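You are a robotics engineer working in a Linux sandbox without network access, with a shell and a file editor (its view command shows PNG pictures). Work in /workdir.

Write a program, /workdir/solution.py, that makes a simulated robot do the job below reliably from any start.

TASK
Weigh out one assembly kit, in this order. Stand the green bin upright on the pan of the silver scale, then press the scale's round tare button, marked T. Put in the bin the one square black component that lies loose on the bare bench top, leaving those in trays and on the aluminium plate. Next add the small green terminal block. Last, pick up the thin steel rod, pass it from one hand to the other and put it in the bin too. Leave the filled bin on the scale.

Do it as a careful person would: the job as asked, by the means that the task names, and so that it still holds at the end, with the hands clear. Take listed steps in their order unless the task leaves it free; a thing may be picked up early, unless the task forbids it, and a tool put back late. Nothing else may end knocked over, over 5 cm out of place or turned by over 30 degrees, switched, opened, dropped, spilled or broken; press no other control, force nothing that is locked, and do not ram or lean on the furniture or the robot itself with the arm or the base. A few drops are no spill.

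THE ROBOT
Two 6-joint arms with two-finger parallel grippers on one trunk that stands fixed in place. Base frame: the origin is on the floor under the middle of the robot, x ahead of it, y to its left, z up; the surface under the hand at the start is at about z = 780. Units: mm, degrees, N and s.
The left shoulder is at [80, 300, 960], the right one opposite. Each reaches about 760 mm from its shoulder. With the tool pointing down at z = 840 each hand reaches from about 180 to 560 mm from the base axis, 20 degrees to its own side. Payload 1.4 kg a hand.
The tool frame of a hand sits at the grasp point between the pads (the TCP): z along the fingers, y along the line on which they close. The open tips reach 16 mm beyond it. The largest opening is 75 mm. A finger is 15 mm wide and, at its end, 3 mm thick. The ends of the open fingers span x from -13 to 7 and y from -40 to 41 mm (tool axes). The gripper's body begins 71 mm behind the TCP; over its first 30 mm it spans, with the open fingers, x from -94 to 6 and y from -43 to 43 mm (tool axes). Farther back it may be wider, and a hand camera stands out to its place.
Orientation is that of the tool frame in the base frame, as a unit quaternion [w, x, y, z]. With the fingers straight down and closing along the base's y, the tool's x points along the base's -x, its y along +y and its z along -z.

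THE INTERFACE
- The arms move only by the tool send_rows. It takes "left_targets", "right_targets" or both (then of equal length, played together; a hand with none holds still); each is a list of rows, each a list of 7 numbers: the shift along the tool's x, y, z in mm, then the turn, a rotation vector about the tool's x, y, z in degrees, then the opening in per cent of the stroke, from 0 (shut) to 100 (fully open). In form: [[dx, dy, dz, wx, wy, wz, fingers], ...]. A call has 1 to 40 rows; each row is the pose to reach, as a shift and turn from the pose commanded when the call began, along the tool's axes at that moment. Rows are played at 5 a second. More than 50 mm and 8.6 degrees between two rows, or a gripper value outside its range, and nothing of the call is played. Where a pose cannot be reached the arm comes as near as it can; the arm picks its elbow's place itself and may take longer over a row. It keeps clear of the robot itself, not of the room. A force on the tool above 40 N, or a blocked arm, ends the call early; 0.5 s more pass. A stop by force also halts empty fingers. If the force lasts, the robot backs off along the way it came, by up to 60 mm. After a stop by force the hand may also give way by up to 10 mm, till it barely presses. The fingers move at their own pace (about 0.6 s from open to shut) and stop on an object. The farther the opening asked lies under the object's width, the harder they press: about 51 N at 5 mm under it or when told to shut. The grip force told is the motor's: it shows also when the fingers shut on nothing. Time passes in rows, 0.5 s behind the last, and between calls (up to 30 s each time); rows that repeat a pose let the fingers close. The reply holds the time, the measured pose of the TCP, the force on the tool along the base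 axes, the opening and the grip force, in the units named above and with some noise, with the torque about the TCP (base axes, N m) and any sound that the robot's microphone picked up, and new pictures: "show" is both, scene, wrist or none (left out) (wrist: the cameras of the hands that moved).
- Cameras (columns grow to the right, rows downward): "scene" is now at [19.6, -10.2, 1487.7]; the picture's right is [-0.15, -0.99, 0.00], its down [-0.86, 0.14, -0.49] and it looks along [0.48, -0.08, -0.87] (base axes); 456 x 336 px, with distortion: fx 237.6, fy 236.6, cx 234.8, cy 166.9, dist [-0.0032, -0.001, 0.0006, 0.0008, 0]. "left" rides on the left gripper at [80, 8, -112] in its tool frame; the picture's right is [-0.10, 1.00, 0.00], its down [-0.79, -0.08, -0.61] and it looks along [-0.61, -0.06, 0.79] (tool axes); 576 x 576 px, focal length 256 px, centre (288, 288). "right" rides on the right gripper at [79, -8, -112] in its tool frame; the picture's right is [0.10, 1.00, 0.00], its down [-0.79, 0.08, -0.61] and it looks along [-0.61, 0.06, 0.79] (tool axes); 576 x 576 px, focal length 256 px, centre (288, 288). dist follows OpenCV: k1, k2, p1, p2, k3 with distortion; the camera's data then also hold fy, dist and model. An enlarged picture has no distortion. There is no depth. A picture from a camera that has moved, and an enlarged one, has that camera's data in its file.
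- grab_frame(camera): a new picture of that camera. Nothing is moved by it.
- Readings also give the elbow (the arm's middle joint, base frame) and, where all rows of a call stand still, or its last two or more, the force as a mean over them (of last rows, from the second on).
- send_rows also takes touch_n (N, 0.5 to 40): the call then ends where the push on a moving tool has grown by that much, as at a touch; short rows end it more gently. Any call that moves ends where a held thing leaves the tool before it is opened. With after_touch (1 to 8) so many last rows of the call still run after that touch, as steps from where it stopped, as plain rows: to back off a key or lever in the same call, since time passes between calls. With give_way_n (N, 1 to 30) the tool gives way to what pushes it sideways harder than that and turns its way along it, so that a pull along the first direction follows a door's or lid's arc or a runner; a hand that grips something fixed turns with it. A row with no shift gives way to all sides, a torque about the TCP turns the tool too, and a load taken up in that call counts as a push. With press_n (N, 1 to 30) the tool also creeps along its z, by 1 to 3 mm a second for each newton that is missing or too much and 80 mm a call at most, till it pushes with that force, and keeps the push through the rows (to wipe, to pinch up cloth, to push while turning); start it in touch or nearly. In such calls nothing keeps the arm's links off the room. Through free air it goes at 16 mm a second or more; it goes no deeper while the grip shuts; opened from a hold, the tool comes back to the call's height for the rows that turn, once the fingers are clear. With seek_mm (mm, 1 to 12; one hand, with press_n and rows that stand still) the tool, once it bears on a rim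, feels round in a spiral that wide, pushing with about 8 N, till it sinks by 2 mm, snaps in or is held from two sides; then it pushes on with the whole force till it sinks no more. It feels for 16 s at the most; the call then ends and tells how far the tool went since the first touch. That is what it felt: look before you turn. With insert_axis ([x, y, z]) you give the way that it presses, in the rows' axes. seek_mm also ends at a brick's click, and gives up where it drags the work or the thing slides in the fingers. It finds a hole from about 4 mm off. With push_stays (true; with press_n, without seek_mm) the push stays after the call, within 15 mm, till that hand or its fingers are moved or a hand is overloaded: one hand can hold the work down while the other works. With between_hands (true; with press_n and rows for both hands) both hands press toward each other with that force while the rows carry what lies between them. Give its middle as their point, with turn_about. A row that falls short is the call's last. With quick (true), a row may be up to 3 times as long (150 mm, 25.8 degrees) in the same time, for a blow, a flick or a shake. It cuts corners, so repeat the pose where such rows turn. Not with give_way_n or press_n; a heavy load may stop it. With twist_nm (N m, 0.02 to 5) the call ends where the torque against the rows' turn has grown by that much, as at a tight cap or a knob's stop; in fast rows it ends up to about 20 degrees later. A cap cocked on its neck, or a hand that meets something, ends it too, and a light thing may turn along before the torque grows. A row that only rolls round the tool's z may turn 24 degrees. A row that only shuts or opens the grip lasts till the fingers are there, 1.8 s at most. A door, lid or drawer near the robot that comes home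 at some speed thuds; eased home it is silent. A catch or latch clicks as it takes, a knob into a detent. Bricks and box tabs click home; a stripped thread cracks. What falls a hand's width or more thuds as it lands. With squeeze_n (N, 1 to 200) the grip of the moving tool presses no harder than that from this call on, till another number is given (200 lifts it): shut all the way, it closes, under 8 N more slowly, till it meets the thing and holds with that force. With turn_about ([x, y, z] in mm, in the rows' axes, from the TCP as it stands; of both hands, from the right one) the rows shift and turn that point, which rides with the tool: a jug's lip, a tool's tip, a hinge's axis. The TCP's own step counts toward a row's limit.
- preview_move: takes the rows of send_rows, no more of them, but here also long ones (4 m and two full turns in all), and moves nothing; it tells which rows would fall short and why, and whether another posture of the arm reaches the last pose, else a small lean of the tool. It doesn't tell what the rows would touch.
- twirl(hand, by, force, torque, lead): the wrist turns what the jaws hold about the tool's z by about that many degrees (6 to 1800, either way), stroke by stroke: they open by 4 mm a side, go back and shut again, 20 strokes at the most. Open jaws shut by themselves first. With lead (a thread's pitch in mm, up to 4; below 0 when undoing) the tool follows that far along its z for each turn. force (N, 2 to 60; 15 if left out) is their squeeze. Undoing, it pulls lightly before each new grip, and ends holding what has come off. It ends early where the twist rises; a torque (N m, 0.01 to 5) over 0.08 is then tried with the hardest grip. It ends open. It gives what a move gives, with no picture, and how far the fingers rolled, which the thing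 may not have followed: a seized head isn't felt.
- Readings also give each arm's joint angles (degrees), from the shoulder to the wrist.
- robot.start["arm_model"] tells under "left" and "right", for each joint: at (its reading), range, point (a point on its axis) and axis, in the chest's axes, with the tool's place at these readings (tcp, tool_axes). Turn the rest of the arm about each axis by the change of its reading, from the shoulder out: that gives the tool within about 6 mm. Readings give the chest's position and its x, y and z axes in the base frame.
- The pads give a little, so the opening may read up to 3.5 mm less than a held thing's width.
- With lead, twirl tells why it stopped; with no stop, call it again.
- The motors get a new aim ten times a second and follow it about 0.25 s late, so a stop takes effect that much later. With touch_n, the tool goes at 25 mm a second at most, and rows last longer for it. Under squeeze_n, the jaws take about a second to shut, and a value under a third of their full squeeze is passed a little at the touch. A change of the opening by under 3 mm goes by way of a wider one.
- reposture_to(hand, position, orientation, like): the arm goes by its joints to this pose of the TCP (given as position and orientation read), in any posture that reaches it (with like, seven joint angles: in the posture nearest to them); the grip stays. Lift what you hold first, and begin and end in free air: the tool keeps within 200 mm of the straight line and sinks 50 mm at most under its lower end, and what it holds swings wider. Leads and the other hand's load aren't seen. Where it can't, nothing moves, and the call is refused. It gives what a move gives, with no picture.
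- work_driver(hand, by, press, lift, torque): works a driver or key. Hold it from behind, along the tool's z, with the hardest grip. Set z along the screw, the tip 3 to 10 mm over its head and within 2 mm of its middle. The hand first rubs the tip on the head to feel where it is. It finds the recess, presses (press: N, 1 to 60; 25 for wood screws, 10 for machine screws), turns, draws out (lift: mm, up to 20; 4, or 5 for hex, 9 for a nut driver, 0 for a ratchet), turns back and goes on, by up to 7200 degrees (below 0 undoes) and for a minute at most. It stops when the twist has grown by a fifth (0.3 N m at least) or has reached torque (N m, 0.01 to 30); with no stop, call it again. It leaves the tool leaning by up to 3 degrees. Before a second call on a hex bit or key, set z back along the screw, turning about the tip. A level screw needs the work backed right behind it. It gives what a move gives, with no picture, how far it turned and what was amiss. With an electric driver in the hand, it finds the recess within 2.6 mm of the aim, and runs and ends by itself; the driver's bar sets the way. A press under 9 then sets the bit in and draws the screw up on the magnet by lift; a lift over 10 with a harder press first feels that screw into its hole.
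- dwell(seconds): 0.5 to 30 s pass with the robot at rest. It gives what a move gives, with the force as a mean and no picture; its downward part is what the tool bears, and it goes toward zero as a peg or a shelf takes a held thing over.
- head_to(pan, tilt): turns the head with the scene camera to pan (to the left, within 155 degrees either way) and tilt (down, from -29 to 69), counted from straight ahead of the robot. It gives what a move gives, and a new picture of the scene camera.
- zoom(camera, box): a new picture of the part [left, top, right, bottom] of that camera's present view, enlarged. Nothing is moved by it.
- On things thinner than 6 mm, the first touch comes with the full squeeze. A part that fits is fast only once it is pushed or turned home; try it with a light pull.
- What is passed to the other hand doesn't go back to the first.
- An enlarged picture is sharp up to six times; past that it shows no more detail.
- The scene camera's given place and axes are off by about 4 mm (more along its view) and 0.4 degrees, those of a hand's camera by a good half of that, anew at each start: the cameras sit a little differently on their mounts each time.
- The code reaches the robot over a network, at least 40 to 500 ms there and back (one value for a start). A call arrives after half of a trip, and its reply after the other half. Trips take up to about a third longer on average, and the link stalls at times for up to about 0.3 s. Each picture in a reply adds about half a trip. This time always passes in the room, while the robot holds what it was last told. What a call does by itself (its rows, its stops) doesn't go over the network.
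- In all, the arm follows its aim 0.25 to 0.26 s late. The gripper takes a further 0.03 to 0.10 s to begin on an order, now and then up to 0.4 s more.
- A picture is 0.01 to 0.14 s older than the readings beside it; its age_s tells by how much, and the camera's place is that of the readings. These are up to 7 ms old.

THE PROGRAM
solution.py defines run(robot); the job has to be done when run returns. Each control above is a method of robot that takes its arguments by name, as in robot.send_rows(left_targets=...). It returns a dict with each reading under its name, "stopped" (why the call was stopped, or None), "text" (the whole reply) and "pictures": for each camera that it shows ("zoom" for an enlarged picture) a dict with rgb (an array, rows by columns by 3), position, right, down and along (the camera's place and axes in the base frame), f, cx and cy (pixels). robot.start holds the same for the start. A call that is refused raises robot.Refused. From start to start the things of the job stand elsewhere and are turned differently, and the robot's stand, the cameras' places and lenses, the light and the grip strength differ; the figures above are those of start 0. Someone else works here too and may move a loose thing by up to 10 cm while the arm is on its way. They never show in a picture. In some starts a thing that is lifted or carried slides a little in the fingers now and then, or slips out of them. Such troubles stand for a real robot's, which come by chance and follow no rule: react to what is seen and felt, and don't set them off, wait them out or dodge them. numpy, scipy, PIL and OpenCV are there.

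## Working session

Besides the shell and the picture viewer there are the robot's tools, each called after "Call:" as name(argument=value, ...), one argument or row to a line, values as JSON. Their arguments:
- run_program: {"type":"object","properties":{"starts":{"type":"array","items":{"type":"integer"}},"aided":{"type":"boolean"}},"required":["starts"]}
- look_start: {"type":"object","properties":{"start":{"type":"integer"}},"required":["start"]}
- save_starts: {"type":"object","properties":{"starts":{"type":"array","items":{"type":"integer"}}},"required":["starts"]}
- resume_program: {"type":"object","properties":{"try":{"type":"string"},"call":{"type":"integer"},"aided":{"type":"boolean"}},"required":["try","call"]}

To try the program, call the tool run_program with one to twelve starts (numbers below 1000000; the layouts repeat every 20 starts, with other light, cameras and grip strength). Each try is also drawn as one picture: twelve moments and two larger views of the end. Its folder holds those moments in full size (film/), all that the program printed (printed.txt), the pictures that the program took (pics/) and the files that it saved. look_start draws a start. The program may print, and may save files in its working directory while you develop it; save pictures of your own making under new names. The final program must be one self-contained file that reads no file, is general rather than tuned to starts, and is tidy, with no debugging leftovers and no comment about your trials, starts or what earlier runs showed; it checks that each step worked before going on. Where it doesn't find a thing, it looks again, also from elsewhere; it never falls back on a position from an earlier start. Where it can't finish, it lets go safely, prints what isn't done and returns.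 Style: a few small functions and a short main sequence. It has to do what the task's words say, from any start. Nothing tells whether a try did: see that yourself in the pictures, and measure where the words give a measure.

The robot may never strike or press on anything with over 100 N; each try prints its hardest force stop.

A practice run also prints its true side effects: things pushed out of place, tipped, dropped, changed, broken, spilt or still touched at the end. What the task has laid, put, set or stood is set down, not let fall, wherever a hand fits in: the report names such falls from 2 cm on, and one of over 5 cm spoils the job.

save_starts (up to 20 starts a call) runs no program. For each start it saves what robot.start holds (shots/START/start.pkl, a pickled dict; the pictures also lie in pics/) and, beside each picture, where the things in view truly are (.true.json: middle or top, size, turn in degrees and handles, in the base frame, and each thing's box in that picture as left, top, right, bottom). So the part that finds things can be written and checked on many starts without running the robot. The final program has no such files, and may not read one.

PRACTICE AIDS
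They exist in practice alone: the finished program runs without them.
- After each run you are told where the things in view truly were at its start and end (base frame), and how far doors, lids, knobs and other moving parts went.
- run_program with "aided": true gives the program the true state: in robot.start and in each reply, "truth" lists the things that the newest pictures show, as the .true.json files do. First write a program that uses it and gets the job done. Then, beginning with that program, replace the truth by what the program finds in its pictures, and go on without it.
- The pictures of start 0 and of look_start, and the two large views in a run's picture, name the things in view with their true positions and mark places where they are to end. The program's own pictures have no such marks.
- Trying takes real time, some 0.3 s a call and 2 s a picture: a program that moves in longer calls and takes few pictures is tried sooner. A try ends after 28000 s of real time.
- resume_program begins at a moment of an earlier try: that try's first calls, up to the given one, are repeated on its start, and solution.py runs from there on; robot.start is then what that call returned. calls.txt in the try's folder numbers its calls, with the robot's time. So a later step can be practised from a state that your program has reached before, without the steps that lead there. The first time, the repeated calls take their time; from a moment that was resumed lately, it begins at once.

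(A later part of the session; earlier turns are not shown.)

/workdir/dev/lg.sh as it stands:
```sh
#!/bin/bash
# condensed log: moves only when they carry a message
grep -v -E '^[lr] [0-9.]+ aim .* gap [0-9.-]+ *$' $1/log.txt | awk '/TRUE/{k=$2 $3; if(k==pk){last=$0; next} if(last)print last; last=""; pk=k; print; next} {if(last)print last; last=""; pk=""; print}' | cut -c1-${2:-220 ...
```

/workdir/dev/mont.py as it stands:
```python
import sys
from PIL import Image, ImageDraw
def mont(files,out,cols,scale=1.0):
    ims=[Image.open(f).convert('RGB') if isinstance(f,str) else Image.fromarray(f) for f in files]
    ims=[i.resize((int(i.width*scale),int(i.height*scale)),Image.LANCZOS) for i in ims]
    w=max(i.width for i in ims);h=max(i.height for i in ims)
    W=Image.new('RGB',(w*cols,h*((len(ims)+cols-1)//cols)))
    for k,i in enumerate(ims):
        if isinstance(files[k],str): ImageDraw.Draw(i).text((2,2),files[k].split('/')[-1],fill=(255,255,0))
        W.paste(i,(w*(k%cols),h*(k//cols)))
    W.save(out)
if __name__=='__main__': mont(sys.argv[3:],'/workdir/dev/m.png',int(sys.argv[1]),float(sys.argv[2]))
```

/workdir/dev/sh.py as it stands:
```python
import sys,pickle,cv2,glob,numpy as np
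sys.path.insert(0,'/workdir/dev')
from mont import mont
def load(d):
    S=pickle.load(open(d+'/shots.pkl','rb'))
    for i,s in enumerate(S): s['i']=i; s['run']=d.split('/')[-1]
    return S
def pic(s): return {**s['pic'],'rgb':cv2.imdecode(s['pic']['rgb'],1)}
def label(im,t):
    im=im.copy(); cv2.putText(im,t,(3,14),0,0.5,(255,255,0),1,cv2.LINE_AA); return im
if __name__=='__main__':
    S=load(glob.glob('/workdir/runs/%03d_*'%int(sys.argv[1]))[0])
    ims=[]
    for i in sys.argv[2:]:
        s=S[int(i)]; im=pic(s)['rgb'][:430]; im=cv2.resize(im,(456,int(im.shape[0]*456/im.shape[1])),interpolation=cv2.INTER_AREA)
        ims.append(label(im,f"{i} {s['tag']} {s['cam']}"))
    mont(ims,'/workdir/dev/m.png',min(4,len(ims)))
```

```bash
cd /workdir; for s in 5 16 10 3 1 6; do echo "== $s"; grep -E "touch|heard|stopped|pitch" runs/006_start$s/log.txt | sed -E 's/aim.*gap//' | tr -s ' ' | paste -sd'|'; done; dev/lg.sh runs/006_start3 | tr -s ' ' | sed -n '/steel rod scene/,$p' | paste -sd'|'; grep -A5 "pass_in" runs/006_start3/log.txt | tr -s ' '; sed -i "s#glob.glob('/workdir/runs/%03d_\*'%int(sys.argv\[1\]))\[0\]#'/workdir/runs/'+sys.argv[1]#" dev/sh.py
cat > dev/tags.py <<'E'
from sh import *
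# usage: tags.py runglob cols width tag[:cam] ...
ims=[]; w=int(sys.argv[3])
for d in sorted(glob.glob('/workdir/runs/'+sys.argv[1])):
    S=load(d)
    for t in sys.argv[4:]:
        t,_,c=t.partition(':')
        for s in [s for s in S if s['tag']==t and (not c or s['cam']==c)][-1:]:
            im=pic(s)['rgb']; im=cv2.resize(im,(w,int(im.shape[0]*w/im.shape[1])),interpolation=cv2.INTER_AREA)
            ims.append(label(im,f"{s['run']} {s['i']} {t}"))
mont(ims,'/workdir/dev/m.png',int(sys.argv[2]))
E
python3 dev/tags.py '006_*' 6 290 button rod_pass rod_in pass_in rod_held rod_over
```

```text
== 5
pitch 20|touch True [ 1.6 -2.7 3.3]|r 44.5 0.0 ['heard: click'] |touch True [ 0.3 0.4 -0.4]|pitch 0|touch True [-0.3 -0.5 0. ]|pitch 20|touch True [ 0.6 -0.6 3.6]|pitch 0|touch True [ 0.3 -0. -0.2]|pitch 20|touch False [ 0.9 -0.4 0.7]|pitch 0|touch True [ 1.8 -0.5 -0.5]|pitch 20|touch True [ 2.4 -2.6 4.9]
== 16
pitch 20|touch True [ 2.6 -0.7 0.5]|r 54.0 0.0 ['heard: click'] |touch True [ 0.4 0.2 -2.4]|pitch 0|touch True [-1.5 -0.5 -0.7]|pitch 20|touch True [-0.7 -0.3 2.4]|pitch 26|touch True [-0.8 -1. 0.8]|pitch 45|touch False [-0.2 -0.3 -1.3]|pitch 0|touch True [ 0. -0.6 0.9]|pitch 20|touch True [ 3.4 -3.1 6.5]
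== 10
pitch 28|touch True [ 2.6 -2.8 4.7]|r 50.6 0.0 ['heard: click'] |touch True [-0. 0.2 -2.6]|pitch 0|touch True [-1.9 1.7 0.6]|pitch 34|touch True [ 2.7 -2.4 6.2]|pitch 2|touch True [1.6 0.7 0. ]|pitch 20|touch False [ 0. -0.2 -0.7]|pitch 0|touch True [-0.4 -0.2 -0.7]|pitch 32|touch True [ 1.8 -1.9 8.3]
== 3
pitch 20|touch True [ 0.9 -1. 7.6]|touch True [-0.5 -0. 0.9]|pitch 0|touch True [-0.2 -0.5 -0.8]|pitch 20|touch True [-0.6 1.7 6.7]|pitch 10|touch True [-0.2 -0.4 2.2]|pitch 34|touch False [1. 0.3 0.3]|pitch 0|touch True [-1.3 -0.5 1.3]|pitch 20|touch True [0.1 0.4 2.9]
== 1
pitch 20|touch True [ 2.2 -2.9 5. ]|r 47.0 0.0 ['heard: click'] |touch True [ 0. 0.2 -0.2]|pitch 0|touch True [ 0.7 -0.7 0.1]|pitch 20|touch True [ 0.2 -0.6 2.9]|pitch 0|touch True [0. 0.3 0.1]|pitch 20|touch False [ 1.7 -0. 0.6]|pitch 0|touch True [-1.6 -0.4 -0.8]|pitch 20|touch True [ 4.5 -4. 3.2]
== 6
pitch 20|touch True [ 0.5 -1.3 2.9]|r 45.5 0.0 ['heard: click'] |touch True [ 0.6 0.1 -0.2]|pitch 0|touch True [ 0.5 -0.6 0.6]|pitch 20|touch False [0.4 0.4 0.6]|pitch 6|touch True [-0. 0.2 0.6]|pitch 24|touch False [ 0.9 -0. 1.3]|pitch 0|touch True [ 0.4 0.8 -0.7]|pitch 20|touch True [ 1.5 -0.7 3.9]
 PIC 20 call 109 steel rod scene|pitch 0| PIC 21 call 113 steel rod right|touch True [-1.3 -0.5 1.3]| PIC 22 call 121 steel rod_low right| TRUE steel rod [360.0, -116.0, 783.0] -95.0 1| TRUE steel rod [360.0, -132.0, 835.0] -93.0 51| PIC 23 call 130 pass left| PIC 24 call 131 rod_pass left| TRUE steel rod [364.0, -142.0, 827.0] -92.0 49| TRUE steel rod [365.0, -145.0, 824.0] -91.0 48| PIC 25 call 135 rod_in left| PIC 26 call 136 pass_in right| TRUE steel rod [362.0, -138.0, 832.0] -93.0 50| TRUE steel rod [365.0, -136.0, 783.0] -92.0 3| PIC 27 call 140 rod_held left|pitch 20| PIC 28 call 149 steel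 rod_over left| PIC 29 call 150 rod_over left|touch True [0.1 0.4 2.9]| TRUE good bin [497.0, 61.0, 828.0] -87.0 0| TRUE finished component [472.0, 48.0, 805.0] -120.0 0| TRUE terminal block [518.0, 69.0, 809.0] -76.0 0| PIC 30 call 163 steel rod_done scene
 PIC 26 call 136 pass_in right
 TRUE steel rod [362.0, -138.0, 832.0] -93.0 50
l 169.6 aim [ 352.6 -137.2 808.4] err [2. 0.9 2.2] [ 0. -0.3 0.3] F [-1.9 3. 0.6] gap 0.0 
 TRUE steel rod [365.0, -136.0, 783.0] -92.0 3
r 171.1 aim [ 399.6 -127.5 826.7] err [ 0.3 -3.6 -3. ] [-0.6 -0.6 0.1] F [-2.4 -0.5 0.5] gap 29.6 
r 172.9 aim [ 399.9 -174. 864.5] err [-4.2 0.3 -6.1] [0.3 1.3 0.2] F [-0.1 -0.4 -2. ] gap 29.6 
```

View /workdir/dev/m.png

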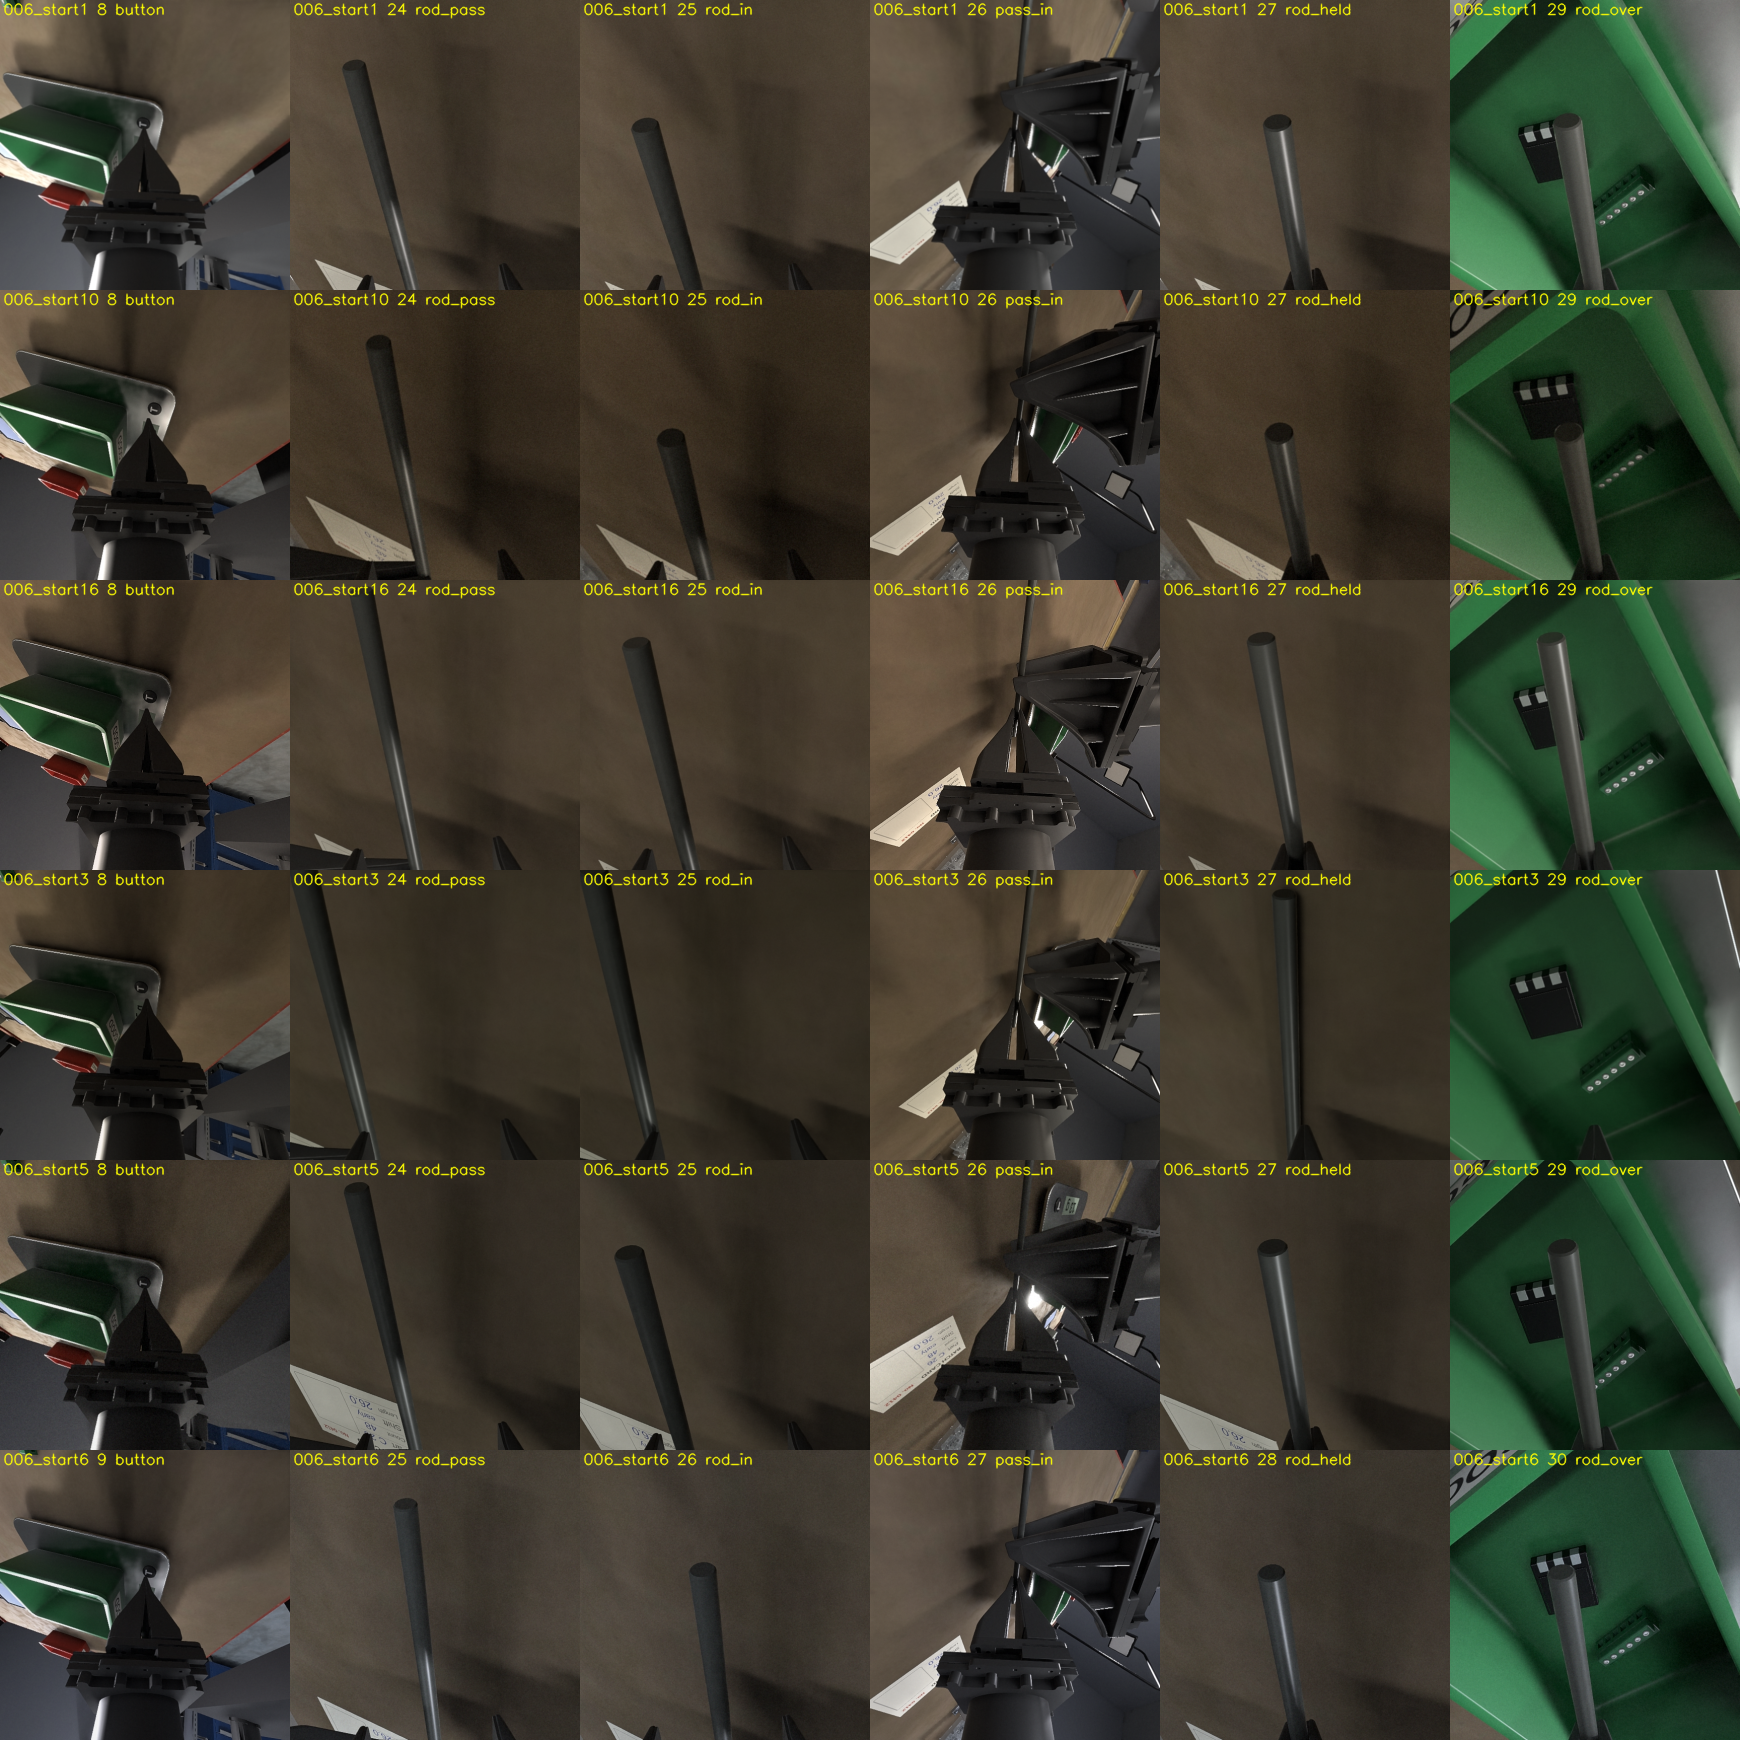

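```bash
cd /workdir; cat > dev/feat.py <<'E'
from sh import *
ims=[]
for d in ['006_start10','006_start3','006_start6']:
    S=load('/workdir/runs/'+d); a=[];b=[];c=[]
    for t,cam in [('tileR','scene'),('steel rod_done','scene'),('steel rod','right'),('finished component','left'),('rod_pass','left'),('terminal block_over','right')]:
        s=[s for s in S if s['tag']==t and s['cam']==cam][-1]
        im=pic(s)['rgb']; R,G,B=cv2.split(np.log(cv2.GaussianBlur(im.astype(np.float32),(0,0),1.0)+4))
        def v(x): return cv2.resize(x[:422] if cam!='scene' else x,(290,212),interpolation=cv2.INTER_AREA)
        def cm(x): return cv2.applyColorMap(np.clip(x*255,0,255).astype(np.uint8),cv2.COLORMAP_TURBO)[...,::-1]
        a.append(v(im)); b.append(v(cm((R-B+0.3)/1.0))); c.append(v(cm((G-(R+B)/2+0.1)/0.6)))
    ims+=a+b+c
mont(ims,'/workdir/dev/m.png',6)
import pickle
for s in range(20):
    d=pickle.load(open(f'/workdir/shots/{s}/start.pkl','rb'))['pictures']; o=[]
    for c in('scene','left','right'):
        R,G,B=cv2.split(np.log(cv2.GaussianBlur(d[c]['rgb'].astype(np.float32),(0,0),1.0)+4)); w=R-B; g=G-(R+B)/2
        m=(w>0.17)&(abs(g)<0.1); n=np.s_[500:560,240:340] if c!='scene' else np.s_[290:310,150:200]
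        o.append('bench %.2f %.2f L%3d neutral %5.2f %5.2f sd %.2f'%(np.median(w[m]),np.median(g[m]),np.exp(np.median(G[m])),np.median(w[n]),np.median(g[n]),w[n].std()))
    print(s,' | '.join(o))
E
python3 dev/feat.py
```

```text
0 bench 0.38 0.03 L 81 neutral  0.04 -0.01 sd 0.01 | bench 0.36 0.05 L 92 neutral  0.03  0.02 sd 0.01 | bench 0.39 0.03 L 84 neutral  0.06 -0.00 sd 0.02
1 bench 0.36 0.02 L 98 neutral  0.02 -0.01 sd 0.01 | bench 0.36 0.03 L106 neutral  0.01 -0.00 sd 0.01 | bench 0.34 0.03 L111 neutral -0.01  0.00 sd 0.01
2 bench 0.35 0.02 L 85 neutral  0.01 -0.01 sd 0.02 | bench 0.22 0.04 L 97 neutral -0.15  0.01 sd 0.02 | bench 0.33 0.01 L 85 neutral -0.01 -0.02 sd 0.01
3 bench 0.38 0.05 L 70 neutral  0.05  0.02 sd 0.02 | bench 0.36 0.06 L 78 neutral  0.02  0.03 sd 0.01 | bench 0.44 0.05 L 77 neutral  0.12  0.02 sd 0.01
4 bench 0.36 0.03 L 80 neutral  0.03  0.00 sd 0.01 | bench 0.37 0.05 L 84 neutral  0.04  0.02 sd 0.01 | bench 0.32 0.03 L 88 neutral -0.02  0.00 sd 0.02
5 bench 0.37 0.03 L 92 neutral  0.01  0.02 sd 0.02 | bench 0.31 0.04 L 88 neutral -0.03  0.01 sd 0.01 | bench 0.36 0.03 L 73 neutral  0.02 -0.00 sd 0.03
6 bench 0.27 0.01 L 97 neutral -0.08 -0.02 sd 0.01 | bench 0.24 0.02 L109 neutral -0.12 -0.01 sd 0.02 | bench 0.27 0.01 L 92 neutral -0.08 -0.02 sd 0.01
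7 bench 0.31 0.03 L 87 neutral -0.01 -0.00 sd 0.01 | bench 0.28 0.04 L 91 neutral -0.05  0.00 sd 0.01 | bench 0.29 0.03 L 85 neutral -0.05 -0.00 sd 0.01
8 bench 0.30 0.00 L 94 neutral -0.03 -0.03 sd 0.01 | bench 0.32 0.01 L 86 neutral -0.04 -0.03 sd 0.02 | bench 0.35 -0.00 L 79 neutral  0.01 -0.04 sd 0.01
9 bench 0.37 0.03 L 81 neutral  0.04 -0.00 sd 0.01 | bench 0.36 0.03 L 93 neutral  0.01 -0.01 sd 0.02 | bench 0.47 0.01 L 82 neutral  0.17 -0.02 sd 0.01
10 bench 0.40 0.03 L 78 neutral  0.08  0.00 sd 0.01 | bench 0.47 0.05 L 79 neutral  0.17  0.02 sd 0.02 | bench 0.42 0.04 L 88 neutral  0.09  0.00 sd 0.02
11 bench 0.39 -0.00 L 80 neutral  0.06 -0.02 sd 0.00 | bench 0.26 0.01 L 79 neutral -0.10 -0.01 sd 0.02 | bench 0.25 0.02 L 81 neutral -0.10 -0.01 sd 0.02
12 bench 0.37 0.03 L 92 neutral  0.04 -0.00 sd 0.01 | bench 0.32 0.03 L 81 neutral -0.03 -0.00 sd 0.02 | bench 0.31 0.03 L 70 neutral -0.03 -0.00 sd 0.02
13 bench 0.46 0.04 L 79 neutral  0.12  0.01 sd 0.01 | bench 0.43 0.03 L 91 neutral  0.08 -0.00 sd 0.01 | bench 0.43 0.05 L 82 neutral  0.09  0.02 sd 0.01
14 bench 0.29 0.05 L 77 neutral -0.05  0.02 sd 0.02 | bench 0.31 0.05 L 87 neutral -0.02  0.02 sd 0.01 | bench 0.28 0.05 L 88 neutral -0.07  0.02 sd 0.03
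15 bench 0.35 0.02 L 66 neutral -0.00 -0.02 sd 0.01 | bench 0.36 0.02 L 70 neutral  0.02 -0.02 sd 0.01 | bench 0.39 0.02 L 71 neutral  0.06 -0.01 sd 0.01
16 bench 0.43 0.03 L 91 neutral  0.10 -0.00 sd 0.01 | bench 0.39 0.04 L 94 neutral  0.06  0.01 sd 0.01 | bench 0.45 0.03 L 83 neutral  0.13 -0.00 sd 0.02
17 bench 0.37 0.01 L 79 neutral  0.02 -0.02 sd 0.01 | bench 0.30 0.02 L 82 neutral -0.06 -0.02 sd 0.02 | bench 0.31 0.03 L 88 neutral -0.04 -0.00 sd 0.01
18 bench 0.35 0.02 L 78 neutral -0.01 -0.02 sd 0.01 | bench 0.36 0.03 L 91 neutral  0.01 -0.00 sd 0.01 | bench 0.38 0.02 L 80 neutral  0.03 -0.01 sd 0.01
19 bench 0.37 0.02 L 70 neutral  0.04 -0.02 sd 0.01 | bench 0.43 0.03 L 80 neutral  0.12 -0.01 sd 0.01 | bench 0.38 0.01 L 87 neutral  0.06 -0.02 sd 0.02
```

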